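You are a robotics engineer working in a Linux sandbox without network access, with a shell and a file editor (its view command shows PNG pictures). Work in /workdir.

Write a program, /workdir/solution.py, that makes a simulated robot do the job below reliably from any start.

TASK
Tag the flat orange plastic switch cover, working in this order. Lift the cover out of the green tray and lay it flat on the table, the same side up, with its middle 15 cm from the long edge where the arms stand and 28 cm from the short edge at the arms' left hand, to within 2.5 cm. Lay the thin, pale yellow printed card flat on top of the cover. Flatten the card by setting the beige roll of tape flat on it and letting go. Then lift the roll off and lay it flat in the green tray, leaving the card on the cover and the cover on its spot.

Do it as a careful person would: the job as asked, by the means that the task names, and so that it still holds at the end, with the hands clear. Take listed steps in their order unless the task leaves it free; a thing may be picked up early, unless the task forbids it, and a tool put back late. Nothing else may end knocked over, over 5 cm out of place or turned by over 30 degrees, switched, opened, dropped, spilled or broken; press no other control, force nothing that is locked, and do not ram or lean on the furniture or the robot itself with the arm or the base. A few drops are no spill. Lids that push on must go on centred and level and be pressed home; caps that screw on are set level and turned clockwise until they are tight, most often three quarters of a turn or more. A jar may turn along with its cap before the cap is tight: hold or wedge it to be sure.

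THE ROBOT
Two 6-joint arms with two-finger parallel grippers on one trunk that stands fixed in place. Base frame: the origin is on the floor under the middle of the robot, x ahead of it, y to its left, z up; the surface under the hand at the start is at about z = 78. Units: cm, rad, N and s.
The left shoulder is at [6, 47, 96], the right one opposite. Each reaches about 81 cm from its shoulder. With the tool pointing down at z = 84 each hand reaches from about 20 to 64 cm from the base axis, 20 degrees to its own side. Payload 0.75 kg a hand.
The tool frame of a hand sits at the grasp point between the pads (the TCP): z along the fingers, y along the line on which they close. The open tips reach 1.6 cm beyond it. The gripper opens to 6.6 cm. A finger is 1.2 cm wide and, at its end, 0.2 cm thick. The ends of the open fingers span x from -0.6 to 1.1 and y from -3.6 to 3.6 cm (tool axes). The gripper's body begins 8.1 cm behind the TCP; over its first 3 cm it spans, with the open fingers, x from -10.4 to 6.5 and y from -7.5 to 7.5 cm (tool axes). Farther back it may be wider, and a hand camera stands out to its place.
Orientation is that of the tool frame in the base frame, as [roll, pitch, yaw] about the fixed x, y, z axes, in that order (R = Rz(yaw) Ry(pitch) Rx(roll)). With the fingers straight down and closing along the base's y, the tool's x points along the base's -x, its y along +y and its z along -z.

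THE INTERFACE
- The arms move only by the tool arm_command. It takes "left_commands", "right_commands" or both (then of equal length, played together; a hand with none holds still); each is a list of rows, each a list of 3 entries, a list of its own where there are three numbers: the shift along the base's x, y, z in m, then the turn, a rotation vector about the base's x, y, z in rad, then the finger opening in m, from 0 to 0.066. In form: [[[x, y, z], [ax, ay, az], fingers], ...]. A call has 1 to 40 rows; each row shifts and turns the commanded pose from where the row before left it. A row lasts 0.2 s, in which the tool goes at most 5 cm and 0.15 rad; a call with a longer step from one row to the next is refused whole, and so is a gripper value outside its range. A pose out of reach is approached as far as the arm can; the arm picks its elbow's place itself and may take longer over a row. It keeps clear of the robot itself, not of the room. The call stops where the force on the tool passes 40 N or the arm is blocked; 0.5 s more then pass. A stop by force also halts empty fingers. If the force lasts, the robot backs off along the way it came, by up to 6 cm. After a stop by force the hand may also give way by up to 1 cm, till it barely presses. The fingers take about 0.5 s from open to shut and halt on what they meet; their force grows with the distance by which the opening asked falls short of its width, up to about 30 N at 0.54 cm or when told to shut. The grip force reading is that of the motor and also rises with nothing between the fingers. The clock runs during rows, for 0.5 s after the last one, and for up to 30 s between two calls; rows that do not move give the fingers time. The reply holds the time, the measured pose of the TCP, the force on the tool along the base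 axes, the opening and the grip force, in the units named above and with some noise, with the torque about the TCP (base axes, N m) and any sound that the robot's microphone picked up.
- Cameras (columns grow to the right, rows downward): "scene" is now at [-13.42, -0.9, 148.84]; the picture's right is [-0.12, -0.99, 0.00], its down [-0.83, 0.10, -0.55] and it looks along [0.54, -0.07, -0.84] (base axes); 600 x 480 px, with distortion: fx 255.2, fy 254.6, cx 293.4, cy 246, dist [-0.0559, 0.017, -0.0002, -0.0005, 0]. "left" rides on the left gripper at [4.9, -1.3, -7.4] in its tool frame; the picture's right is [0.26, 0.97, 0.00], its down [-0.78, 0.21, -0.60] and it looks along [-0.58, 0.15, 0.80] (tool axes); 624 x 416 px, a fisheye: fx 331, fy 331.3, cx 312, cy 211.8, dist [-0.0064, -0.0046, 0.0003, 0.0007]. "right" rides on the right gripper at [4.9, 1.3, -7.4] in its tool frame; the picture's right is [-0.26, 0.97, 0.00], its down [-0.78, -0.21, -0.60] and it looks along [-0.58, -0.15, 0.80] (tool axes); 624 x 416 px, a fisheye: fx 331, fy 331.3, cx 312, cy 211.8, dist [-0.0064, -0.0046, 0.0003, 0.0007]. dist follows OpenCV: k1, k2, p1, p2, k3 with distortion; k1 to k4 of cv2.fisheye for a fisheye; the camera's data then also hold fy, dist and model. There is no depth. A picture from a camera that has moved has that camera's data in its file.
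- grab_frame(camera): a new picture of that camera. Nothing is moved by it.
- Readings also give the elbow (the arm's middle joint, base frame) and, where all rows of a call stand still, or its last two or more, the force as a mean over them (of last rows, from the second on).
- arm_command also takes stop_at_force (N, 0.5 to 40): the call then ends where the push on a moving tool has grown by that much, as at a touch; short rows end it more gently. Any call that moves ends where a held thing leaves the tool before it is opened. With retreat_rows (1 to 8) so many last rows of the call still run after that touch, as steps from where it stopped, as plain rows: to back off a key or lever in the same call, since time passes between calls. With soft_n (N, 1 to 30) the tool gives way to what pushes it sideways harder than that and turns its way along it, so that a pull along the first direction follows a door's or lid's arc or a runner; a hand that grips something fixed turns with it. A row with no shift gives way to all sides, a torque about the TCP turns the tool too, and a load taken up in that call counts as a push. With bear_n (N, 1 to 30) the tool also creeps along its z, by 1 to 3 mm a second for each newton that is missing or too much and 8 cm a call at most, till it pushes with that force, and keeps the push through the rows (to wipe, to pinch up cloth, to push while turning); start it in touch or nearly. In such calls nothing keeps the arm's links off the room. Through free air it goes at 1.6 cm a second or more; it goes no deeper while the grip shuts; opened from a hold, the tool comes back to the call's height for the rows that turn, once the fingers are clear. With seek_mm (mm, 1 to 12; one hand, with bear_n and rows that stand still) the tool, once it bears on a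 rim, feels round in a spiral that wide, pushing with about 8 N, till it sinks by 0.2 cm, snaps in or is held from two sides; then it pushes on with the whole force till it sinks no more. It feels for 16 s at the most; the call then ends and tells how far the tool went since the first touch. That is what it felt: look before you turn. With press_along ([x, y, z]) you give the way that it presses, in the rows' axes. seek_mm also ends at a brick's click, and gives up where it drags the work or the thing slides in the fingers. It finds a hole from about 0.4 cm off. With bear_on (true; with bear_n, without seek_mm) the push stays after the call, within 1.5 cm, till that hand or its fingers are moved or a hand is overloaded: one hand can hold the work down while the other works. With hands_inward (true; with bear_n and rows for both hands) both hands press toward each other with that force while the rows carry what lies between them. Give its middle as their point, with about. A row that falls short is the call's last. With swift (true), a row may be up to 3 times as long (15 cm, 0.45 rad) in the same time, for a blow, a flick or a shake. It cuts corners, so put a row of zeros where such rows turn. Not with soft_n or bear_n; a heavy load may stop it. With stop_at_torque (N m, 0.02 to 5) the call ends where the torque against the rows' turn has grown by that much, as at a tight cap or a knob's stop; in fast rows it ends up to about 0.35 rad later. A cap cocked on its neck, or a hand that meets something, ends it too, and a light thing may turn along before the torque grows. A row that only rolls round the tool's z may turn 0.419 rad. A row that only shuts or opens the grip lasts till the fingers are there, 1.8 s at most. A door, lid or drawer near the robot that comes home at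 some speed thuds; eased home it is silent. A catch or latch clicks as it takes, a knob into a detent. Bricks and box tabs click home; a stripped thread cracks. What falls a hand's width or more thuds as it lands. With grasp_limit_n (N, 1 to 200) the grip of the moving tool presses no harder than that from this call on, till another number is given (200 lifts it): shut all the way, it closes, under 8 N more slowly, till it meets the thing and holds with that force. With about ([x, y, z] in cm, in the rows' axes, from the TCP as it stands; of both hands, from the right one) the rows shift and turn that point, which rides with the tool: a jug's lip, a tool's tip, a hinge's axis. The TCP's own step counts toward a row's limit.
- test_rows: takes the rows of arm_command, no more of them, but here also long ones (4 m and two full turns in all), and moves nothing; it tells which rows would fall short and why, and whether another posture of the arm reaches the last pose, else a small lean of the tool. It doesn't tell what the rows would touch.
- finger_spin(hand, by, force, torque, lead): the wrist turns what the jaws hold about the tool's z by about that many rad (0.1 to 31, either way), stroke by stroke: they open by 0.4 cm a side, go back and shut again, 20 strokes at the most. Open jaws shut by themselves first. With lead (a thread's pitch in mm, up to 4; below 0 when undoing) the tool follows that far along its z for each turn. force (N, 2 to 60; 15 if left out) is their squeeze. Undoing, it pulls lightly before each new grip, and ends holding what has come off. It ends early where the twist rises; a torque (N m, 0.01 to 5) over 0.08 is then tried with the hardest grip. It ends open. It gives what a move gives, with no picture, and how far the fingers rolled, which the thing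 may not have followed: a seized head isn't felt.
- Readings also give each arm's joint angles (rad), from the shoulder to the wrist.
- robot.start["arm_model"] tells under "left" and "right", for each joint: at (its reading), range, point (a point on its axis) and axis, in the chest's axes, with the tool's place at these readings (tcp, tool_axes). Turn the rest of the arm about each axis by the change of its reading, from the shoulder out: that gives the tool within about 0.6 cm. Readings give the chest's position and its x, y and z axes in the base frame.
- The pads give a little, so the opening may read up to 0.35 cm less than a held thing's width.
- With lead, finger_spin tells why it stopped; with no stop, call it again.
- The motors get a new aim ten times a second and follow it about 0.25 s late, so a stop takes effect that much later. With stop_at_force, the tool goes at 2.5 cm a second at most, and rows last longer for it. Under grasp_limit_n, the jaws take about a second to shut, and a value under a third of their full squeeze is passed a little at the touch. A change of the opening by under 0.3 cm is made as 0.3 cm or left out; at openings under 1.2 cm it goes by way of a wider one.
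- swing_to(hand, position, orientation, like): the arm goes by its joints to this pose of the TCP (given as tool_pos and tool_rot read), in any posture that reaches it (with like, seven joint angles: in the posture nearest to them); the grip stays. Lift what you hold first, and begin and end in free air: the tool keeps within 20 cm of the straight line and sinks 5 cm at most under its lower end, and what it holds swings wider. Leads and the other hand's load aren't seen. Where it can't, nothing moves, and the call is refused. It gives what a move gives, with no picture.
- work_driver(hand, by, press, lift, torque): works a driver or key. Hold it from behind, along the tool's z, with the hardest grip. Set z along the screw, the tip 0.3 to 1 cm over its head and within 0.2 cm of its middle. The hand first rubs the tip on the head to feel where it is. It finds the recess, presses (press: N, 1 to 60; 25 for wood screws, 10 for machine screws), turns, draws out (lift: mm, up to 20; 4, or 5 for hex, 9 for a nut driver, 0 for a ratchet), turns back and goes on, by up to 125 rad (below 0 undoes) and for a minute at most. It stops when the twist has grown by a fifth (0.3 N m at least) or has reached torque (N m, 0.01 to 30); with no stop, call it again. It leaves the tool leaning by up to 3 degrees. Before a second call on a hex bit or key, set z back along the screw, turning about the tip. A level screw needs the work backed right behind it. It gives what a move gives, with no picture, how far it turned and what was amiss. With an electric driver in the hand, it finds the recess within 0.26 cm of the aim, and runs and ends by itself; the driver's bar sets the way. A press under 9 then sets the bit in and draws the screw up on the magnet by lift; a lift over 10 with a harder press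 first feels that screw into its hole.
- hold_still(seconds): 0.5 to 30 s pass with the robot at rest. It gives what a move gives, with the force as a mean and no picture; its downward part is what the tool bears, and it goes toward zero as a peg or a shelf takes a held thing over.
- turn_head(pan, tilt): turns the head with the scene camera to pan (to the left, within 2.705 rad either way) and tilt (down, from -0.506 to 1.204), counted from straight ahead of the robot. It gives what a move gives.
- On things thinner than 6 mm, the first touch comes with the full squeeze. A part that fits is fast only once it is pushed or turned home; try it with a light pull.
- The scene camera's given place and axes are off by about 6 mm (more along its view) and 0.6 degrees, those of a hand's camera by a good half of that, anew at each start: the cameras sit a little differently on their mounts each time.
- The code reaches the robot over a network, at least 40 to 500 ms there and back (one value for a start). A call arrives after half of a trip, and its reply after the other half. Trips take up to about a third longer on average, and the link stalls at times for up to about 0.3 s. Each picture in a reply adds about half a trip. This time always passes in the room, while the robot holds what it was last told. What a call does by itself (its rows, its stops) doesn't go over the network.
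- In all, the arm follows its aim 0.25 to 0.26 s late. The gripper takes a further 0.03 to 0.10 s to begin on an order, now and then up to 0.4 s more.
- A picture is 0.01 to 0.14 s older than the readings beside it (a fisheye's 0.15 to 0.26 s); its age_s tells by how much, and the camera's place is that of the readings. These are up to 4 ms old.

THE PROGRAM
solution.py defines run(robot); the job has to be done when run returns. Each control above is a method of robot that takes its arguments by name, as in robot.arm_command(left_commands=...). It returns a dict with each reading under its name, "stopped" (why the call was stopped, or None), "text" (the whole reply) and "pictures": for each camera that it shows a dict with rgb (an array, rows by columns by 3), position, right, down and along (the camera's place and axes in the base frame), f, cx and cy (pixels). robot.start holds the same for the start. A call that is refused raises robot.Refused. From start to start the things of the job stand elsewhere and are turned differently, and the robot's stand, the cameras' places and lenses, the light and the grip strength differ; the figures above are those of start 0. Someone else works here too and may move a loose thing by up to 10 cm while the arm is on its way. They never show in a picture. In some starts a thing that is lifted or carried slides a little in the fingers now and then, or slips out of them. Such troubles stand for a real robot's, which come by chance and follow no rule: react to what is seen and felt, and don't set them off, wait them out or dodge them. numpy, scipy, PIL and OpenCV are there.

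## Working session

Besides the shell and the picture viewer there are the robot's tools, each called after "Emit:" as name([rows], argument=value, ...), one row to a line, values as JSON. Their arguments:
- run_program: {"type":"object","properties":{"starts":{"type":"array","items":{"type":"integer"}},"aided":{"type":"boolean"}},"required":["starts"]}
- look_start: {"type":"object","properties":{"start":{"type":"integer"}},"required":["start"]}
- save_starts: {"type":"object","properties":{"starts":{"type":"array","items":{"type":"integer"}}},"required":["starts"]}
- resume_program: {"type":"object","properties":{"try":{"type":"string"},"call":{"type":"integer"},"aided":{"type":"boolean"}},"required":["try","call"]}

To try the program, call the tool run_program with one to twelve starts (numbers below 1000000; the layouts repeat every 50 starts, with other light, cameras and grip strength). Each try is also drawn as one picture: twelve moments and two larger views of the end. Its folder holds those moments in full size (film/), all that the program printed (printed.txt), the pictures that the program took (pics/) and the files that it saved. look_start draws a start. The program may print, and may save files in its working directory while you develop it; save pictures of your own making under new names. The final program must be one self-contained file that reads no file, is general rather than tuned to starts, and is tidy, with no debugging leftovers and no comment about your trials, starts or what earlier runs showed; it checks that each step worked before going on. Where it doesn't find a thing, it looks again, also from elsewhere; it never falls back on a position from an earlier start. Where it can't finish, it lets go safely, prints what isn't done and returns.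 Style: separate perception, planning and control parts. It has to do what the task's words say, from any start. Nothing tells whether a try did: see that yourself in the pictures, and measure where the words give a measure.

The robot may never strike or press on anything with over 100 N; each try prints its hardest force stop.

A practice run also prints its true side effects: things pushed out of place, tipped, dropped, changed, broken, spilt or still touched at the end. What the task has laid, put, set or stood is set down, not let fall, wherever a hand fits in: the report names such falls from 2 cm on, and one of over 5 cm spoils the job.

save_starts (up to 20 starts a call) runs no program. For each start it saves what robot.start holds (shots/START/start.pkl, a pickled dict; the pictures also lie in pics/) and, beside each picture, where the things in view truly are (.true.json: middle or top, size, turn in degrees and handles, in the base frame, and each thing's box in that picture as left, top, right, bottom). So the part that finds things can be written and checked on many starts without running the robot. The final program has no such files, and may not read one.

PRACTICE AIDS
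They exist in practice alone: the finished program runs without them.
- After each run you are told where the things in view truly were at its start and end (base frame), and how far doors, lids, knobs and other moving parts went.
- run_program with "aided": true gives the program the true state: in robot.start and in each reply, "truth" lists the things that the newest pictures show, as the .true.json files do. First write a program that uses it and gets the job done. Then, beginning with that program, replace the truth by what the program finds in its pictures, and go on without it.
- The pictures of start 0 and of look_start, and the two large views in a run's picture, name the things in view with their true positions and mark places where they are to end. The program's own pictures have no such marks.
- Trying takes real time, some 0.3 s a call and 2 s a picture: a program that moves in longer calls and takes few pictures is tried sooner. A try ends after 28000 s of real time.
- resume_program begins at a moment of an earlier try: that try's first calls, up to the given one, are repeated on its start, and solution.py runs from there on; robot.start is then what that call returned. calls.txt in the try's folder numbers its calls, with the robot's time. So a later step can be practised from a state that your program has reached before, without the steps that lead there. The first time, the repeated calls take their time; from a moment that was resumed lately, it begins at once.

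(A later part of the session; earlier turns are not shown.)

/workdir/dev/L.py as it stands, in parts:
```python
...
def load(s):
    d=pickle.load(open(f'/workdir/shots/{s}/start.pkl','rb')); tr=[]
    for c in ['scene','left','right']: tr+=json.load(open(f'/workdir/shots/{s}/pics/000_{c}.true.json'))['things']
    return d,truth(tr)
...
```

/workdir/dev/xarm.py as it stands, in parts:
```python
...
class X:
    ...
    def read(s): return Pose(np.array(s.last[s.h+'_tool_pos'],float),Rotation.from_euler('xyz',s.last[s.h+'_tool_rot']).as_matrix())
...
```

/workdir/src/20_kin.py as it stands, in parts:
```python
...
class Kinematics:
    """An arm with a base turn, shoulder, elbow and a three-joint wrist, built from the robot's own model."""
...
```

```bash
cd /workdir; ls; ls runs dev src; cut -c1-260 runs/005_start0/printed.txt | head -120
```

```text
dev
pics
runs
shots
solution.py
src
start0
dev:
L.py
base0.py
base1.py
e1.py
e2.py
e3.py
kin0.py
lib0.py
mont.py
mp.py
summ.py
t1.py
t2.py
t3.py
t4.py
t5.py
t6.py
t7.py
t8.py
t9.py
xarm.py

runs:
003_start0
004_start0
005_start0

src:
00_head.py
10_view.py
20_kin.py
hover t=3.0 at[60.43 15.56 89.92] err[-0.31 -0.07  0.47] [ 0.24 -1.08  0.07] F[ 2.4  -1.38  5.49] w=6.59 ff=0.1 stop=None []
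  look  card [63.2  15.31 78.  ] 20.8 tilt 0.0 lean [ 0.65 -1.36] dz -0.05 1.0 1.0 truth [([63.1, 14.9, 78.0], 21.0, 0, [78.0, 78.0])]
pre t=5.9 at[61.57 15.32 81.07] err[-0.27  0.28 -0.38] [0.6  0.76 0.42] F[-19.64  10.5    3.65] w=0.0 ff=23.3 stop=None []
pre2 t=7.3 at[61.9  15.08 80.38] err[0.06 0.04 0.23] [-0.03 -0.12 -0.1 ] F[-10.19   5.37   4.6 ] w=0.0 ff=23.8 stop=None []
touch t=9.5 at[61.97 15.05 79.41] err[0.13 0.01 0.96] [-0.12 -0.27  0.01] F[-4.4  1.6 -0.6] w=0.0 ff=22.8 stop=stopped in row 7 (left hand): the force on the tool changed by as much as was asked; the commanded pose now lies on the row's line, as far along as t
  look  card [63.23 15.34 77.97] 21.0 tilt 0.4 lean [ 0.65 -1.36] dz -0.05 0.58 1.0 truth [([63.1, 14.9, 78.0], 21.0, 0, [78.0, 78.1])]
drag t=12.8 at[62.01 15.86 79.35] err[ 0.04 -1.69 -0.06] [-1.26 -1.03 -0.92] F[ 14.55 -14.21   9.6 ] w=0.0 ff=23.7 stop=None []
  look  card [63.42 16.11 77.95] 20.5 tilt 0.4 lean [ 0.65 -1.36] dz -0.05 0.57 1.0 truth [([63.2, 15.6, 78.0], 20.0, 0, [78.0, 78.0])]
twist t=15.6 at[62.47 16.72 79.49] err[0.46 0.86 0.14] [-0.02 -0.21  0.79] F[-19.44   4.83   9.28] w=0.0 ff=23.3 stop=None []
up t=17.8 at[61.93 17.76 85.05] err[-0.54  1.04 -4.44] [ 1.99  3.74 -0.09] F[ 1.62 -1.11 -8.15] w=0.0 ff=23.2 stop=None []
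 t=19.8 at[62.03 17.7  85.49]  F[-0.58 -0.14 -7.58] w=6.59 ff=0.0 stop=None []
  look  card [63.16 17.11 78.  ] 17.6 tilt 0.0 lean [ 1.24 -1.26] dz -0.22 0.91 1.0 truth [([63.1, 16.8, 78.0], 18.0, 0, [78.0, 78.0])]
pinch [66.73 21.16 78.  ]
side t=23.1 at[66.41 28.37 89.2 ] err[ 0.47 -0.23  2.4 ] [-2.13 -0.92  1.37] F[-10.77  -0.59   3.6 ] w=4.0 ff=0.0 stop=None []
side2 t=24.8 at[65.75 28.59 83.1 ] err[-0.15 -0.22  2.1 ] [7.25 1.57 0.58] F[-22.7  -2.4   8.7] w=4.0 ff=0.0 stop=None [('left hand out of reach, approached as far as the arm can', 'row 4 (row 4: joint 2 at its end (1 is at the shoulder); short by 0.4 cm and 0
  look  card [63.69 17.33 78.  ] 17.6 tilt 0.0 lean [3.18 0.88] dz -0.59 0.65 1.0 truth [([63.1, 16.8, 78.0], 18.0, 0, [78.0, 78.0])]
pinch [67.27 21.38 78.  ]
side3 t=26.4 at[65.8  28.59 82.82] err[-1.04  2.06  4.02] [8.84 3.12 0.65] F[-7.7 -0.3  5.6] w=4.0 ff=0.0 stop=None [('left hand out of reach, approached as far as the arm can', 'row 1 (row 1: joint 2 at its end (1 is at the shoulder); short by 1.6 cm and 0.05
  look  card [63.68 17.3  77.95] 17.6 tilt 0.2 lean [3.18 0.88] dz -0.59 0.65 0.99 truth [([63.1, 16.8, 78.0], 18.0, 0, [78.0, 78.0])]
in t=27.9 at[65.82 28.58 82.95] err[-1.62  5.55  4.25] [8.3  2.91 0.77] F[-2.9 -0.4  5.2] w=4.0 ff=0.0 stop=None [('left hand out of reach, approached as far as the arm can', 'row 1 (row 1: joint 2 at its end (1 is at the shoulder); short by 1.6 cm and 0.035 r
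down t=28.9 at[65.75 28.37 82.92] err[-1.69  5.34  4.72] [8.05 2.68 0.66] F[ 3.6 -0.1  3.2] w=4.0 ff=0.1 stop=None [('left hand out of reach, approached as far as the arm can', 'row 1 (row 1: joint 2 at its end (1 is at the shoulder); short by 1.7 cm and 0.035
  look  card [63.56 17.49 78.06] 17.6 tilt 0.3 lean [3.18 0.88] dz -0.59 0.62 1.0 truth [([63.1, 16.8, 78.0], 18.0, 0, [78.0, 78.0])]
shut t=31.8 at[65.74 28.36 82.82]  F[0.32 0.26 4.44] w=0.0 ff=23.5 stop=None []
  look  card [63.8  17.19 77.91] 17.6 tilt 0.1 lean [3.18 0.88] dz -0.59 0.66 1.0 truth [([63.1, 16.8, 78.0], 18.0, 0, [78.0, 78.0])]
lift t=34.4 at[65.57 28.3  88.19] err[-0.17 -0.06 -2.63] [-0.28  2.39  0.24] F[ 24.23   1.   -10.72] w=0.0 ff=23.8 stop=None []
  look  card [60.68 15.53 83.79] -21.1 tilt 20.0 lean [3.18 0.88] dz -0.59 0.47 0.77 truth [([63.1, 16.8, 78.0], 18.0, 0, [78.0, 78.0])]
[{'name': 'blank switch cover', 'centre': [52.9, -35.0, 79.7], 'size': [11.0, 6.0, 1.8], 'yaw': 0.0, 'tilt': 0, 'foot_top_z': [78.8, 80.6]}, {'name': 'moulder table', 'top': [55.0, -30.0, 78.0], 'size': [34.0, 90.0], 'yaw': 0.0}, {'name': 'head route card', 'c
tilt t=38.6 at[61.61  9.52 92.74] err[-0.15  0.2  -0.25] [ 2.35  0.74 -1.77] F[ 0.07  0.87 -6.16] w=0.0 ff=23.4 stop=None []
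[{'name': 'blank switch cover', 'centre': [52.9, -35.0, 79.7], 'size': [11.0, 6.0, 1.8], 'yaw': 0.0, 'tilt': 0, 'foot_top_z': [78.8, 80.6]}, {'name': 'moulder table', 'top': [55.0, -30.0, 78.0], 'size': [34.0, 90.0], 'yaw': 0.0}, {'name': 'head route card', 'c
press t=43.1 at[62.03  9.28 90.26] err[ 0.27 -0.04  3.27] [-1.17 -2.92  0.27] F[2.27 0.04 5.14] w=0.0 ff=23.0 stop=None []
  look  card [63.04 17.47 78.11] 17.4 tilt 2.0 lean [3.18 0.88] dz -0.59 0.39 1.0 truth [([63.1, 16.8, 78.0], 18.0, 0, [78.0, 78.0])]
press t=47.3 at[61.55  9.28 84.49] err[-0.21 -0.04 -0.5 ] [ 0.26  0.33 -0.08] F[-16.33   6.87   5.41] w=0.0 ff=23.5 stop=None []
  look  card [63.55 17.33 77.37] 17.1 tilt 2.9 lean [3.18 0.88] dz -0.59 0.41 1.0 truth [([63.1, 16.8, 78.0], 18.0, 0, [78.0, 78.0])]
press t=49.9 at[61.68  9.18 83.05] err[-0.08 -0.14  0.06] [-0.12  0.19 -0.25] F[-13.4    6.58   6.13] w=0.0 ff=23.6 stop=None []
  look  card [63.29 17.21 78.08] 17.5 tilt 1.9 lean [3.18 0.88] dz -0.59 0.33 1.0 truth [([63.1, 16.8, 78.0], 18.0, 0, [78.0, 78.0])]
press t=52.5 at[61.73  9.28 81.83] err[-0.03 -0.04 -0.16] [-0.05  0.29 -0.25] F[-15.59   7.11   7.12] w=0.0 ff=23.7 stop=None []
  look  card NONE [([63.1, 16.8, 78.0], 18.0, 0, [78.0, 78.0])]
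open t=56.0 at[61.76  9.34 81.75]  F[-6.18  2.72  0.46] w=2.51 ff=0.0 stop=None []
  look  card [63.77 17.31 77.34] 17.6 tilt 4.2 lean [3.18 0.88] dz -0.59 0.35 0.95 truth [([63.1, 16.8, 78.0], 18.0, 0, [78.0, 78.0])]
back t=58.2 at[59.47 12.52 79.98] err[-0.29  0.18 -2.27] [0.81 1.23 0.48] F[ 16.5   -8.69 -10.69] w=2.51 ff=0.1 stop=None []
  look  card [63.21 17.14 78.04] 17.6 tilt 1.9 lean [3.18 0.88] dz -0.59 0.37 0.82 truth [([63.0, 16.9, 78.0], 17.0, 0, [78.0, 78.0])]
```

```bash
cd /workdir; cat src/00_head.py src/10_view.py src/20_kin.py
```

```text
"""Tag the switch cover: cover onto its spot, card onto the cover, flatten it with the roll, roll into the tray.

The file has four parts: geometry and the sizes of things, perception, planning, control.
Lengths are in cm and angles in rad, in the robot's base frame, unless a name says otherwise.
"""
from dataclasses import dataclass
from itertools import product

import cv2
import numpy as np
from scipy.optimize import least_squares
from scipy.spatial.transform import Rotation

# ======================================================================================================
# Geometry and the sizes of things
# ======================================================================================================

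UP = np.array([0.0, 0.0, 1.0])
TABLE_Z = 78.0
SPOT_FROM_NEAR_EDGE = 15.0
SPOT_FROM_LEFT_EDGE = 28.0
TRAY_FLOOR = 0.8
TRAY_INSIDE = (22.0, 16.0)
ROLL_BORE = 7.6
FULL_OPENING = 6.6
FINGER_X = (-0.07, 0.97)        # a fingertip's span along the tool's x
TIP = 1.6                       # how far the fingertips reach beyond the TCP


def turn(vector):
    return Rotation.from_rotvec(vector).as_matrix()


def turn_vector(axes):
    return Rotation.from_matrix(axes).as_rotvec()


def about_z(angle):
    c, s = np.cos(angle), np.sin(angle)
    return np.array([[c, -s, 0.0], [s, c, 0.0], [0.0, 0.0, 1.0]])


def about_y(angle):
    c, s = np.cos(angle), np.sin(angle)
    return np.array([[c, 0.0, s], [0.0, 1.0, 0.0], [-s, 0.0, c]])


def heading(angle):
    return np.array([np.cos(angle), np.sin(angle), 0.0])


def wrap(angle, period=2 * np.pi):
    return (angle + period / 2) % period - period / 2


def unit(vectors):
    return vectors / (np.linalg.norm(vectors, axis=-1, keepdims=True) + 1e-12)


def flat_distance(a, b):
    return float(np.hypot(a[0] - b[0], a[1] - b[1]))


@dataclass
class Pose:
    """A position and three axes (the columns of a rotation matrix)."""
    position: np.ndarray
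    axes: np.ndarray

    @staticmethod
    def flat(x, y, z, yaw=0.0):
        return Pose(np.array([x, y, z], float), about_z(yaw))

    def __matmul__(self, other):
        return Pose(self.place(other.position), self.axes @ other.axes)

    def inverse(self):
        return Pose(-self.axes.T @ self.position, self.axes.T)

    def place(self, points):
        return np.asarray(points, float) @ self.axes.T + self.position

    def local(self, points):
        return (np.asarray(points, float) - self.position) @ self.axes

    def shifted(self, shift):
        return Pose(self.position + shift, self.axes)

    def raised(self, height):
        return self.shifted(height * UP)

    def toward(self, other, share):
        swing = turn_vector(other.axes @ self.axes.T)
        return Pose(self.position + share * (other.position - self.position), turn(share * swing) @ self.axes)

    @property
    def yaw(self):
        return float(np.arctan2(self.axes[1, 0] - self.axes[0, 1], self.axes[0, 0] + self.axes[1, 1]))

    @property
    def tilt(self):
        return float(np.arccos(np.clip(self.axes[2, 2], -1.0, 1.0)))

    def levelling(self):
        """The smallest rotation that makes this pose's z axis vertical."""
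        return turn(unit(np.cross(self.axes[:, 2], UP)) * self.tilt)


@dataclass(frozen=True)
class Shape:
    """A box or an upright cylinder; its frame sits in the middle of its underside."""
    name: str
    length: float
    width: float
    height: float
    round: bool = False

    def rim(self, z, size=None):
        if self.round:
            angles = np.linspace(0.0, 2 * np.pi, 40, endpoint=False)
            flat = np.c_[np.cos(angles), np.sin(angles)] * (size or self.width) / 2
        else:
            flat = np.array([[1, 1], [-1, 1], [-1, -1], [1, -1]]) * [self.length / 2, self.width / 2]
        return np.c_[flat, np.full(len(flat), z)]

    @property
    def corners(self):
        return np.vstack([self.rim(0.0), self.rim(self.height)]) if self.height else self.rim(0.0)

    def distance(self, points):
        """Signed distance of points (in the shape's frame) from its surface."""
        points = np.asarray(points, float)
        tall = np.abs(points[..., 2:] - self.height / 2) - self.height / 2
        if self.round:
            wide = np.linalg.norm(points[..., :2], axis=-1, keepdims=True) - self.width / 2
        else:
            wide = np.abs(points[..., :2]) - [self.length / 2, self.width / 2]
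        gaps = np.concatenate([wide, tall], axis=-1)
        return np.linalg.norm(np.maximum(gaps, 0.0), axis=-1) + np.minimum(gaps.max(axis=-1), 0.0)


COVER = Shape("cover", 11.0, 6.0, 1.8)
CARD = Shape("card", 12.7, 7.6, 0.0)
ROLL = Shape("roll", 11.0, 11.0, 4.8, round=True)
TRAY = Shape("tray", 26.0, 20.0, 6.0)


# ======================================================================================================
# Perception
# ======================================================================================================

class View:
    """One picture together with its camera."""

    def __init__(self, picture, offset=0.0):
        self.rgb = np.asarray(picture["rgb"], np.float32)
        self.rows, self.columns = self.rgb.shape[:2]
        axes = np.array([picture["right"], picture["down"], picture["along"]], float).T
        self.camera = Pose(np.asarray(picture["position"], float) + offset, turn(turn_vector(axes)))
        self.focal = float(picture["f"])
        self.matrix = np.array([[self.focal, 0, picture["cx"]],
                                [0, picture.get("fy", self.focal), picture["cy"]], [0, 0, 1]], float)
        self.dist = np.asarray(picture["dist"], float)
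        self.fisheye = picture.get("model") == "fisheye"
        smooth = cv2.GaussianBlur(self.rgb, (0, 0), 0.8)
        self.logs = np.log(smooth + 8.0)
        brightest, dimmest = smooth.max(axis=2), smooth.min(axis=2)
        black = (brightest < 0.3 * np.percentile(brightest, 90)) & (brightest - dimmest < 0.25 * brightest + 3)
        self.hidden = cv2.morphologyEx(black.astype(np.uint8), cv2.MORPH_OPEN, np.ones((5, 5), np.uint8)) > 0

    def project(self, points):
        local = self.camera.local(points)
        sideways = np.hypot(local[..., 0], local[..., 1]) + 1e-9
        angle = np.minimum(np.arctan2(sideways, local[..., 2]), 1.4 if self.fisheye else 1.1)
        if self.fisheye:
            radius = angle * np.polyval([*self.dist[3::-1], 1.0], angle ** 2)
        else:
            radius = np.tan(angle) * np.polyval([*self.dist[[4, 1, 0]], 1.0], np.tan(angle) ** 2)
        return local[..., :2] * (radius / sideways)[..., None] * np.diag(self.matrix)[:2] + self.matrix[:2, 2]

    def rays(self, pixels):
        undistort = cv2.fisheye.undistortPoints if self.fisheye else cv2.undistortPoints
        flat = undistort(np.asarray(pixels, float).reshape(-1, 1, 2), self.matrix, self.dist)[:, 0]
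        return unit(np.c_[flat, np.ones(len(flat))]) @ self.camera.axes.T

    def on_plane(self, pixels, plane):
        """Where the pixels' rays meet the x-y plane of a pose, in that pose's frame."""
        origin, rays = plane.local(self.camera.position), self.rays(pixels) @ plane.axes
        reach = -origin[2] / np.where(rays[:, 2] * origin[2] < -1e-3, rays[:, 2], -1e-3 * np.sign(origin[2]))
        return origin + reach[:, None] * rays

    def inside(self, pixels, margin=0.0):
        return np.all((pixels >= margin) & (pixels <= np.array([self.columns, self.rows]) - 1 - margin), axis=-1)

    @staticmethod
    def sample(image, pixels):
        """Interpolated values of an image at a two-dimensional array of pixels."""
        pixels = np.asarray(pixels, np.float32)
        return cv2.remap(image.astype(np.float32), pixels[..., 0], pixels[..., 1], cv2.INTER_LINEAR,
                         borderMode=cv2.BORDER_REPLICATE)


def colour_map(view, shape):
    """A map that is high on the thing, and the levels at which to try cutting it."""
    red, green, blue = np.moveaxis(view.logs, 2, 0)
    warm = red - blue
    if shape is COVER:
        return np.where(view.hidden, 0.0, red - green), (0.5, 0.3)
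    if shape is TRAY:
        return green - np.maximum(red, blue), (0.2,)
    plain = ~view.hidden & (np.abs(red - green) < 0.25) & (np.abs(warm - 0.2) < 0.45)
    usual = float(np.median(warm[plain])) if plain.any() else 0.2
    if shape is ROLL:
        beige = ~view.hidden & (red - green > -0.12) & (red - green < 0.4 * warm + 0.15)
        return np.where(beige, warm, usual), usual + np.array([0.3, 0.42, 0.2])
    size = 5 if view.fisheye else 3
    bright = cv2.morphologyEx(green, cv2.MORPH_CLOSE, np.ones((size, size), np.uint8))
    bright[view.hidden | (warm > usual + 0.38)] = 0.0
    return bright, np.percentile(bright, 99.97) - np.array([0.06, 0.12, 0.2, 0.3, 0.42])


def edge_shift(view, pixels, normals):
    """How far along its normal each pixel is from where the colour is halfway between both sides."""
    half = 3.0 if view.fisheye else 2.0
    steps = np.linspace(-half, half, 13)
    colours = view.sample(view.rgb, pixels[:, None] + steps[:, None] * normals[:, None])
    change = colours[:, :1] - colours[:, -1:]
    share = ((colours - colours[:, -1:]) * change).sum(axis=2) / ((change ** 2).sum(axis=2) + 1e-6)
    share = np.clip(share, 0.0, 1.0)
    return (share[:, 1:] + share[:, :-1]).mean(axis=1) * half - half


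def outward(pixels, stride):
    """Outward normals of a closed chain of pixels."""
    along = np.roll(pixels, -stride, axis=0) - np.roll(pixels, stride, axis=0)
    sense = np.sign(cv2.contourArea(pixels.astype(np.float32), oriented=True))
    return sense * unit(np.c_[along[:, 1], -along[:, 0]])


def border(view, contour):
    """Sub-pixel points of a contour, without those at the picture's edge or next to the robot."""
    pixels = contour[:, 0].astype(float)
    normals = outward(pixels, 3)
    pixels += 0.5 * normals
    beyond = pixels[:, None] + np.array([1.0, 2.5, 4.0])[:, None] * normals[:, None]
    keep = view.inside(pixels, 4.0) & (view.sample(view.hidden, beyond).max(axis=1) < 0.5)
    return (pixels + np.clip(edge_shift(view, pixels, normals), -1.2, 2.0)[:, None] * normals)[keep]


def cone(view, points):
    """The directions, in order, that outline a convex set of points as the camera sees it."""
    rays = unit(points - view.camera.position)
    middle = unit(rays.mean(axis=0))
    across = unit(np.cross(middle, view.camera.axes[:, 1]))
    flat = np.c_[rays @ across, rays @ np.cross(middle, across)] / (1.0 + rays @ middle)[:, None]
    depth = np.maximum(rays @ middle, 0.05)
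    order = cv2.convexHull((flat * ((1.0 + depth) / depth)[:, None] * 1000).astype(np.float32), returnPoints=False)
    return rays[order[:, 0]]


def cone_gap(view, points, rays):
    """By how many pixels the rays pass outside (+) or inside (-) the outline of a convex set of points."""
    outline = cone(view, points)
    return view.focal * (rays @ unit(np.cross(np.roll(outline, -1, axis=0), outline)).T).max(axis=1)


def outline_pixels(view, points, count=120):
    """Evenly spaced pixels on the outline of a convex set of points."""
    outline = cone(view, points)
    outline = np.vstack([outline, outline[:1]])
    run = np.r_[0.0, np.cumsum(np.linalg.norm(np.diff(outline, axis=0), axis=1))]
    stations = np.linspace(0.0, run[-1], count, endpoint=False)
    return view.project(view.camera.position + np.column_stack([np.interp(stations, run, c) for c in outline.T]))


def finger_corners(opening, side, back=-2.0):
    """Corners of one wedge-shaped finger (side is +1 or -1) in the tool frame, from its tip to z = back."""
    share = (TIP - back) / 3.6
    tip = [[x, side * opening / 2, TIP] for x in FINGER_X]
    root = [[x + share * dx, side * (opening / 2 + share * dy), back]
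            for x, dx in zip(FINGER_X, (-1.22, 0.58)) for dy in (0.32, 2.07)]
    return np.array(tip + root)


def hide_fingers(view, tool, opening):
    mask = view.hidden.astype(np.uint8)
    for side in (-1, 1):
        outline = outline_pixels(view, tool.place(finger_corners(opening, side, back=-4.5)))
        cv2.fillPoly(mask, [np.round(outline).astype(np.int32)], 1)
    view.hidden = mask > 0


def camera_offset(view, tool, opening):
    """How far a hand's camera sits from its given place (tool axes), judged by the open fingertips; or None."""
    fingers = [tool.place(finger_corners(opening, side)) for side in (-1, 1)]
    value = view.logs.max(axis=2)

    def tip_outlines(offset):
        for corners in fingers:
            corners = corners - tool.axes @ offset
            pixels = outline_pixels(view, corners, 160)
            near = np.linalg.norm(pixels - view.project(corners[:2].mean(axis=0)), axis=1) < 55
            yield corners, pixels[near], outward(pixels, 1)[near]

    def contrast(pixels, normals, depth):
        return np.clip(view.sample(value, pixels + depth * normals) - view.sample(value, pixels - depth * normals),
                       -0.5, 0.5)

    shifts = np.array(list(product(np.arange(-44.0, 45.0, 2.0), repeat=2)))
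    edges = []
    for _, pixels, normals in tip_outlines(np.zeros(3)):
        scores = sum(contrast(pixels + shifts[:, None], normals, depth).mean(axis=1) for depth in (2.5, 5.0))
        edges.append(pixels + shifts[np.argmax(scores)])
    offset = np.zeros(3)
    for _ in range(4):
        rays = [view.rays(edge) for edge in edges]
        offset = least_squares(lambda o: np.concatenate([cone_gap(view, corners - tool.axes @ o, r)
                                                         for corners, r in zip(fingers, rays)] + [o / 0.3]),
                               offset, loss="soft_l1", x_scale=0.1).x
        outlines = list(tip_outlines(offset))
        edges = [p + edge_shift(view, p, n)[:, None] * n for _, p, n in outlines]
    agreed = [np.mean((np.abs(edge_shift(view, p, n)) < 1.0) & (contrast(p[None], n, 2.5)[0] > 0.2))
              for _, p, n in outlines]
    return offset if min(agreed) > 0.7 else None


@dataclass
class Sighting:
    """A thing's fitted pose, the share of its outline in view, how much of that matched, and how odd the pose is."""
    pose: Pose
    visible: float
    matched: float
    oddness: float

    @property
    def merit(self):
        return self.visible * self.matched ** 3 - 0.02 * self.oddness ** 2


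@dataclass
class Expectation:
    """Where a thing should show, and by how much it may be off: sideways, in height, and in tilt about a pivot."""
    pose: Pose
    sideways: float
    height: float = 0.01
    tilt: float = 0.001
    pivot: np.ndarray = None


def fit_pose(view, shape, rays, start, expected):
    """The pose near start whose outline passes through the rays, and its oddness in standard deviations."""
    corners = shape.corners
    rays = rays[::1 + len(rays) // 250]
    pivot = start.position if expected.pivot is None else expected.pivot
    spread = np.array([10.0, 10.0, expected.height, expected.tilt, expected.tilt, 1.0])

    def pose_of(change):
        lean = turn(start.axes @ [change[3], change[4], 0.0])
        return Pose(pivot + lean @ (start.position + start.axes @ change[:3] - pivot),
                    lean @ start.axes @ about_z(change[5]))

    def errors(change, softness):
        gaps = cone_gap(view, pose_of(change).place(corners), rays)
        return np.r_[np.sign(gaps) * softness * np.sqrt(np.log1p((gaps / softness) ** 2)), change / spread]

    change = np.zeros(6)
    for softness in (6.0, 2.0, 0.7):
        change = least_squares(errors, change, args=(softness,), x_scale=[1, 1, 1, 0.1, 0.1, 0.1],
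                               max_nfev=15, ftol=1e-4).x
    return pose_of(change), float(np.linalg.norm((change / spread)[2:5]))


def agreement(view, shape, pose, pixels):
    """The share of a pose's outline that is in view, and the share of that which lies on the border pixels."""
    predicted = outline_pixels(view, pose.place(shape.corners))
    hidden = cv2.dilate(view.hidden.astype(np.uint8), np.ones((9, 9), np.uint8))
    visible = view.inside(predicted, 5.0) & (view.sample(hidden, [predicted])[0] < 0.5)
    nearest = np.linalg.norm(predicted[:, None] - pixels[None], axis=2).min(axis=1)
    matched = nearest[visible] < (2.0 if view.fisheye else 1.3)
    return float(visible.mean()), float(matched.mean()) if visible.any() else 0.0


def first_guesses(view, shape, contour, expected):
    """Rough poses from a blob's footprint; none if the blob has the wrong size."""
    plane = expected @ Pose.flat(0, 0, shape.height / 2)
    flat = view.on_plane(cv2.convexHull(contour)[:, 0], plane)[:, :2].astype(np.float32)
    middle, sides, degrees = cv2.minAreaRect(flat)
    if not (0.25 * shape.length * shape.width < sides[0] * sides[1] and max(sides) < 1.6 * shape.length + shape.height):
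        return []
    yaws = [wrap(np.radians(degrees + 90 * k), np.pi) for k in (0, 1) if sides[k] > 0.75 * sides[1 - k]]
    return [expected @ Pose.flat(*middle, 0.0, yaw) for yaw in ([0.0] if shape.round else yaws)]


def find(view, shape, expected):
    """Looks for a thing around its expected pose; gives the best sighting or None."""
    values, levels = colour_map(view, shape)
    best = None
    for level in levels:
        mask = cv2.morphologyEx((values > level).astype(np.uint8), cv2.MORPH_OPEN, np.ones((3, 3), np.uint8))
        contours = [c for c in cv2.findContours(mask, cv2.RETR_EXTERNAL, cv2.CHAIN_APPROX_NONE)[0] if len(c) > 20]
        guesses = [guess for contour in contours for guess in first_guesses(view, shape, contour, expected.pose)
                   if np.linalg.norm(guess.position - expected.pose.position) < expected.sideways + shape.width / 2]
        for guess in guesses + ([expected.pose] if view.fisheye else []):
            borders = [border(view, contour) for contour in contours
                       if cone_gap(view, guess.place(shape.corners), view.rays(contour[::5])).min() < 2.0]
            pixels = np.vstack(borders + [np.zeros((0, 2))])
            if len(pixels) < 20:
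                continue
            pose, oddness = fit_pose(view, shape, view.rays(pixels), guess, expected)
            sighting = Sighting(pose, *agreement(view, shape, pose, pixels), oddness)
            near = np.hypot(*expected.pose.local(pose.position)[:2]) < expected.sideways
            if near and oddness < 4.0 and (best is None or sighting.merit > best.merit):
                best = sighting
        if best is not None and best.matched > 0.95:
            break
    return best if best is not None and best.matched > 0.7 and best.visible > 0.3 else None


# ======================================================================================================
# Planning
# ======================================================================================================

class Kinematics:
    """An arm with a base turn, shoulder, elbow and a three-joint wrist, built from the robot's own model."""

    def __init__(self, start, side):
        model = start["arm_model"][side]
        points = np.array(model["point"], float)
        self.shoulder = points[1] + start["chest position"]
        self.signs = np.array([1.0, 0, 0, 1, 0, 1]) * (np.sign(model["axis"][0][2]) - 1) + 1
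        self.upper = np.linalg.norm(points[3] - points[1])
        self.fore = np.linalg.norm(points[5] - points[3])
        self.hand = np.linalg.norm(model["tcp"] - points[5])
        self.crank = np.arccos((points[3] - points[1])[2] / self.upper) - model["at"][1]
        self.limits = np.delete(np.array(model["range"], float), 2, axis=0)

    def chain(self, joints):
        """Elbow, wrist and tool pose."""
        q = joints * self.signs
        elbow = self.shoulder + self.upper * (about_z(q[0]) @ about_y(q[1] + self.crank))[:, 2]
        forearm = about_z(q[0]) @ about_y(q[1] + q[2])
        wrist = elbow + self.fore * forearm[:, 2]
        axes = forearm @ about_z(q[3]) @ about_y(q[4]) @ about_z(q[5])
        return elbow, wrist, Pose(wrist + self.hand * axes[:, 2], axes)

    def forward(self, joints):
        return self.chain(joints)[2]

    def postures(self, pose):
        """The joint angles, elbow up, that give a tool pose; limits aren't checked."""
        reach = pose.position - self.hand * pose.axes[:, 2] - self.shoulder
        distance = np.linalg.norm(reach)
        cosine = (distance ** 2 - self.upper ** 2 - self.fore ** 2) / (2 * self.upper * self.fore)
        if abs(cosine) > 1.0:
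            return []
        bend, base = np.arccos(cosine), np.arctan2(reach[1], reach[0])
        lean = np.arccos(reach[2] / distance) - np.arctan2(self.fore * np.sin(bend), self.upper + self.fore * cosine)
        m = (about_z(base) @ about_y(lean + bend)).T @ pose.axes
        return [self.signs * [base, lean - self.crank, bend + self.crank, np.arctan2(f * m[1, 2], f * m[0, 2]),
                              f * np.arccos(np.clip(m[2, 2], -1, 1)), np.arctan2(f * m[2, 1], -f * m[2, 0])]
                for f in (1, -1)]

    def nearest(self, pose, joints):
        options = self.postures(pose)
        return min(options, key=lambda q: np.abs(q - joints).sum()) if options else None


def tool_axes(azimuth, tilt, roll=0.0):
    """A tool that points down, leans by tilt with its tips toward azimuth, and is rolled about its own axis.

    With no roll the fingers close level and the hand's camera is on the lower side.
    """
    return about_z(azimuth) @ about_y(np.pi - tilt) @ about_z(roll)
```

```bash
cd /workdir; cat dev/xarm.py dev/e3.py dev/L.py dev/mp.py; ls runs/005_start0 runs/005_start0/pics
```

```text
import pickle
np.set_printoptions(precision=2,suppress=True,linewidth=200)
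D=np.radians
NAMES={'blank switch cover':COVER,'head route card':CARD,'tape roll':ROLL,'moulder good tray':TRAY}
class X:
    def __init__(s,robot,h):
        s.r=robot; s.h=h; s.k=Kinematics(robot.start if 'arm_model' in robot.start else START,h); s.last=robot.start; s.w=robot.start[h+'_gripper_width']
        s.off=camera_offset(View(robot.start['pictures'][h]),s.read(),s.w); s.lean=np.eye(3); s.dz=0; s.cmd=s.read()
    def read(s): return Pose(np.array(s.last[s.h+'_tool_pos'],float),Rotation.from_euler('xyz',s.last[s.h+'_tool_rot']).as_matrix())
    def true(s):
        p=s.read(); return Pose(p.position+s.dz*UP,s.lean@p.axes)
    def q(s): return np.delete(s.last[s.h+'_joint angles'],2)
    def toread(s,p): return Pose(p.position-s.dz*UP,s.lean.T@p.axes)
    def play(s,P,still=2,tag='',goal=None,**kw):
        W=float(np.clip(s.w/100,0,0.066))
        rows=[[list((b.position-a.position)/100),list(turn_vector(b.axes@a.axes.T)),W] for a,b in zip(P,P[1:])]+[[[0,0,0],[0,0,0],W]]*still
        for i in range(0,len(rows),40):
            r=s.r.arm_command(**{s.h+'_commands':rows[i:i+40]},**kw); s.last=r
            if r['stopped']: break
        t=s.true(); h=s.h
        print(f"{tag} t={r['time']:.1f} at{t.position} "+(f"err{t.position-goal.position} {np.degrees(turn_vector(t.axes@goal.axes.T))}" if goal else '')+f" F{np.array(r.get(h+'_mean force',r[h+'_force']))} w={r[h+'_gripper_width']} ff={r[h+'_finger_force']} stop={r['stopped']} {[ (k,v) for k,v in r.items() if k not in s.r.start and 'mean' not in k and 'allow' not in k]}")
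        return r
    def line(s,goal,w=None,step=2.0,**kw):
        if w is not None: s.w=w
        a,b=s.read(),s.toread(goal); n=int(max(1,np.ceil(np.linalg.norm(b.position-a.position)/step),np.ceil(np.linalg.norm(turn_vector(b.axes@a.axes.T))/0.12)))
        return s.play([a.toward(b,t) for t in np.linspace(0,1,n+1)],goal=goal,**kw)
    def swing(s,goal,w=None,like=None,**kw):
        if w is not None: s.w=w
        q0=s.q(); q1=s.k.nearest(s.toread(goal),q0 if like is None else like); n=2
        while True:
            P=[s.k.forward(q0+(q1-q0)*t) for t in np.linspace(0,1,n+1)]
            if all(np.linalg.norm(b.position-a.position)<4 and np.linalg.norm(turn_vector(b.axes@a.axes.T))<0.14 for a,b in zip(P,P[1:])): break
            n+=1
        return s.play(P,goal=goal,**kw)
    def grip(s,w,n=4,**kw):
        s.w=w; return s.play([s.read()],still=n,**kw)
    def look(s,shape,pose,tag='',adopt=True,tilt=0.08,height=0.6):
        r=s.r.grab_frame(camera=s.h); T=s.read(); v=View(r['pictures'][s.h],T.axes@s.off); hide_fingers(v,T,s.last[s.h+'_gripper_width'])
        app=T@s.true().inverse()@pose
        f=find(v,shape,Expectation(app,12,height,tilt,T.position))
        tr=[(t['centre'],t['yaw'],t['tilt'],t['foot_top_z']) for t in r.get('truth',[]) if NAMES.get(t['name']) is shape and 'centre' in t]
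        if f is None: print('  look',tag,shape.name,'NONE',tr); return None
        if adopt:
            s.lean=f.pose.levelling(); s.dz=pose.position[2]-(T.position+s.lean@(f.pose.position-T.position))[2]
        p=s.true()@T.inverse()@f.pose
        print('  look',tag,shape.name,p.position,round(np.degrees(p.yaw),1),'tilt',round(np.degrees(p.tilt),1),'lean',np.degrees(turn_vector(s.lean))[:2],'dz',round(s.dz,2),round(f.visible,2),round(f.matched,2),'truth',tr)
        return p
def truth(r,shape):
    t=[t for t in r['truth'] if NAMES.get(t['name']) is shape and 'centre' in t][0]
    return Pose.flat(t['centre'][0],t['centre'][1],t['centre'][2]-shape.height/2,D(t['yaw']))
def at_tip(p,axes,tip=(0.45,0,TIP)): return Pose(np.array(p,float)-axes@tip,axes)
def run(robot):
    L=X(robot,'left'); card=truth(robot.start,CARD)
    A=tool_axes(D(-30),D(25),D(-90))
    L.swing(at_tip(card.position+[-2,0,10],A),tag='hover')
    card=L.look(CARD,card)
    c=card.position+[-1,-1,0]
    L.line(at_tip(c+[0,0,2],A),w=0,tag='pre')
    L.line(at_tip(c+[0,0,0.7],A),tag='pre2')
    L.line(at_tip(c+[0,0,-1.0],A),step=0.3,tag='touch',stop_at_force=4)
    L.look(CARD,card,adopt=False)
    L.line(L.true().shifted([0,2.5,0]),step=0.4,tag='drag',bear_n=3,press_along=[0,0,-1])
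    L.look(CARD,card,adopt=False)
    g=L.true(); L.line(Pose(g.position,about_z(D(-21))@g.axes),step=0.4,tag='twist',bear_n=3,press_along=[0,0,-1],about=list(g.axes@[0.45,0,TIP]))
    L.line(L.true().raised(10),tag='up'); L.grip(6.6)
    card=L.look(CARD,card)
    P=card.place(CARD.corners); k=P[np.argmax(P[:,1])]
    g=k+unit(card.position-k)*2.0; print('pinch',g)
    H=tool_axes(D(-80),D(90),D(-90))
    L.swing(at_tip(g+[-1,6,8],tool_axes(D(-80),D(60),D(-90))),w=4,tag='side')
    L.line(at_tip(g+[-1,6,3],H),tag='side2')
    card=L.look(CARD,card)
    P=card.place(CARD.corners); k=P[np.argmax(P[:,1])]
    g=k+unit(card.position-k)*2.0; print('pinch',g)
    L.line(at_tip(g+[-0.6,3.5,0.8],H),tag='side3')
    L.look(CARD,card,adopt=False)
    L.line(at_tip(g+[0,0,0.7],H),tag='in')
    L.line(at_tip(g+[0,0,0.2],H),tag='down')
    L.look(CARD,card,adopt=False); robot.grab_frame(camera='scene')
    L.grip(0,tag='shut'); L.look(CARD,card,adopt=False)
    L.line(L.true().raised(8),tag='lift'); L.look(CARD,card.raised(8),adopt=False,tilt=0.2,height=2); print(robot.grab_frame(camera='scene')['truth'])
    T=tool_axes(D(-60),D(52),D(-90))
    L.line(at_tip([62,8,92],T),tag='tilt'); robot.grab_frame(camera='left'); print(robot.grab_frame(camera='scene')['truth'])
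    for z in (86,84,82,81):
        L.line(at_tip([62,8,z],T),tag='press',step=0.5); L.look(CARD,card,adopt=False)
    robot.grab_frame(camera='scene')
    L.grip(2.5,tag='open'); L.look(CARD,card,adopt=False)
    L.line(L.true().shifted([-2,3,0.5]),tag='back'); L.look(CARD,card,adopt=False); robot.grab_frame(camera='scene')
import glob,pickle,json,time,sys
for _f in sorted(glob.glob('/workdir/src/*.py')): exec(compile(open(_f).read(),_f,'exec'))
np.set_printoptions(precision=2,suppress=True,linewidth=200)
NAMES={'blank switch cover':COVER,'head route card':CARD,'tape roll':ROLL,'moulder good tray':TRAY}
def load(s):
    d=pickle.load(open(f'/workdir/shots/{s}/start.pkl','rb')); tr=[]
    for c in ['scene','left','right']: tr+=json.load(open(f'/workdir/shots/{s}/pics/000_{c}.true.json'))['things']
    return d,truth(tr)
def truth(tr):
    o={}
    for t in tr:
        if t['name'] in NAMES and 'centre' in t:
            sh=NAMES[t['name']]; o[sh]=Pose.flat(t['centre'][0],t['centre'][1],t['centre'][2]-sh.height/2,np.radians(t['yaw']))
        if t['name']=='moulder table': o['corner']=np.array([t['top'][0]-20,t['top'][1]+50])
    return o
def draw(im,view,shape,pose,col=(255,0,255)):
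    o=cone(view,pose.place(shape.corners)); o=np.vstack([o,o[:1]])
    P=np.vstack([a+(b-a)*np.linspace(0,1,8)[:,None] for a,b in zip(o,o[1:])])
    cv2.polylines(im,[(view.project(view.camera.position+P)*16).astype('i4')],True,col,1,cv2.LINE_AA,4)
def bgr(v): return v.rgb[:,:,::-1].astype('u1').copy()
def mont(ims,n,sc=1,f='/tmp/m.png'):
    ims=[cv2.resize(i,(ims[0].shape[1],ims[0].shape[0])) for i in ims]
    while len(ims)%n: ims.append(np.zeros_like(ims[0]))
    m=np.vstack([np.hstack(ims[i:i+n]) for i in range(0,len(ims),n)])
    cv2.imwrite(f,cv2.resize(m,None,fx=sc,fy=sc,interpolation=cv2.INTER_AREA))
def tool(r,h): return Pose(np.array(r[h+'_tool_pos'],float),Rotation.from_euler('xyz',r[h+'_tool_rot']).as_matrix())
def handview(r,h,pic,off=None):
    T=tool(r,h); w=r[h+'_gripper_width']
    if off is None: off=camera_offset(View(pic),T,w)
    if off is None: off=np.zeros(3); print('nocal')
    v=View(pic,T.axes@off); hide_fingers(v,T,w); return v,T,off
def levelled(T,p):
    Lv=p.levelling(); return Pose(T.position+Lv@(p.position-T.position),Lv@p.axes),np.degrees(turn_vector(Lv))[:2]
import sys,glob,cv2,numpy as np,os
# usage: mp.py rundir cols scale pattern-or-numbers...
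d=sys.argv[1]; n=int(sys.argv[2]); sc=float(sys.argv[3])
fs=[]
for a in sys.argv[4:]:
    fs+=sorted(glob.glob(f'{d}/{a}*.png'))
ims=[]
for f in fs:
    im=cv2.imread(f)
    if im.shape[:2]!=(416,624):
        if im.shape[:2]==(480,600): im=im[60:320,110:500]
        im=cv2.resize(im,(624,416),interpolation=cv2.INTER_CUBIC)
    im=cv2.resize(im,None,fx=sc,fy=sc,interpolation=cv2.INTER_AREA if sc<1 else cv2.INTER_CUBIC)
    cv2.putText(im,os.path.basename(f)[:-4],(3,16),0,0.55,(0,0,255),2); ims.append(im)
while len(ims)%n: ims.append(np.zeros_like(ims[0]))
cv2.imwrite('/tmp/m.png',np.vstack([np.hstack(ims[i:i+n]) for i in range(0,len(ims),n)]))
runs/005_start0:
calls.txt
film
film.png
pics
printed.txt
solution.py

runs/005_start0/pics:
000_left.json
000_left.png
000_right.json
000_right.png
000_scene.json
000_scene.png
002_left.json
002_left.png
007_left.json
007_left.png
010_left.json
010_left.png
015_left.json
015_left.png
018_left.json
018_left.png
021_left.json
021_left.png
024_left.json
024_left.png
025_scene.json
025_scene.png
027_left.json
027_left.png
029_left.json
029_left.png
030_scene.json
030_scene.png
032_left.json
032_left.png
033_scene.json
033_scene.png
035_left.json
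035_left.png
038_left.json
038_left.png
040_left.json
040_left.png
043_left.json
043_left.png
044_scene.json
044_scene.png
046_left.json
046_left.png
048_left.json
048_left.png
049_scene.json
049_scene.png
```

```bash
cd /workdir; python3 -c "
exec(open('dev/L.py').read())
d,t=load(0)
m=d['arm_model']['left']
for k,v in m.items(): print(k,np.array(v))
k=Kinematics(d,'left'); print(k.limits,k.crank)
"; grep -n "side2" runs/005_start0/printed.txt | cut -c1-700;  python3 dev/mp.py runs/005_start0/pics 3 0.8 002_l 007_l 015_l 018_l 024_l 025_s
```

```text
at [ 0.95  0.51  0.    0.91 -0.    1.73  0.95]
range [[-3.05  3.05]
 [-1.82  1.22]
 [ 0.    0.  ]
 [ 0.03  3.11]
 [-3.05  3.05]
 [-1.83  2.2 ]
 [-3.05  3.05]]
point [[ 6.   47.   -4.8 ]
 [ 6.   47.    0.  ]
 [ 6.   47.    0.  ]
 [17.56 30.92 23.31]
 [29.1  14.87 26.31]
 [34.87  6.84 27.8 ]
 [34.79  6.95 17.33]]
axis [[ 0.    0.   -1.  ]
 [ 0.81  0.58  0.  ]
 [ 0.    0.    0.  ]
 [ 0.81  0.58  0.  ]
 [-0.58  0.8  -0.15]
 [ 0.81  0.58  0.  ]
 [ 0.01 -0.01  1.  ]]
slides [False False False False False False False]
tcp [34.72  7.06  7.83]
tool_axes [[-1.    0.    0.01]
 [ 0.    1.    0.01]
 [-0.01  0.01 -1.  ]]
[[-3.05  3.05]
 [-1.82  1.22]
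 [ 0.03  3.11]
 [-3.05  3.05]
 [-1.83  2.2 ]
 [-3.05  3.05]] 0.19618840906767376
15:side2 t=24.8 at[65.75 28.59 83.1 ] err[-0.15 -0.22  2.1 ] [7.25 1.57 0.58] F[-22.7  -2.4   8.7] w=4.0 ff=0.0 stop=None [('left hand out of reach, approached as far as the arm can', 'row 4 (row 4: joint 2 at its end (1 is at the shoulder); short by 0.4 cm and 0.017 rad)')]
```

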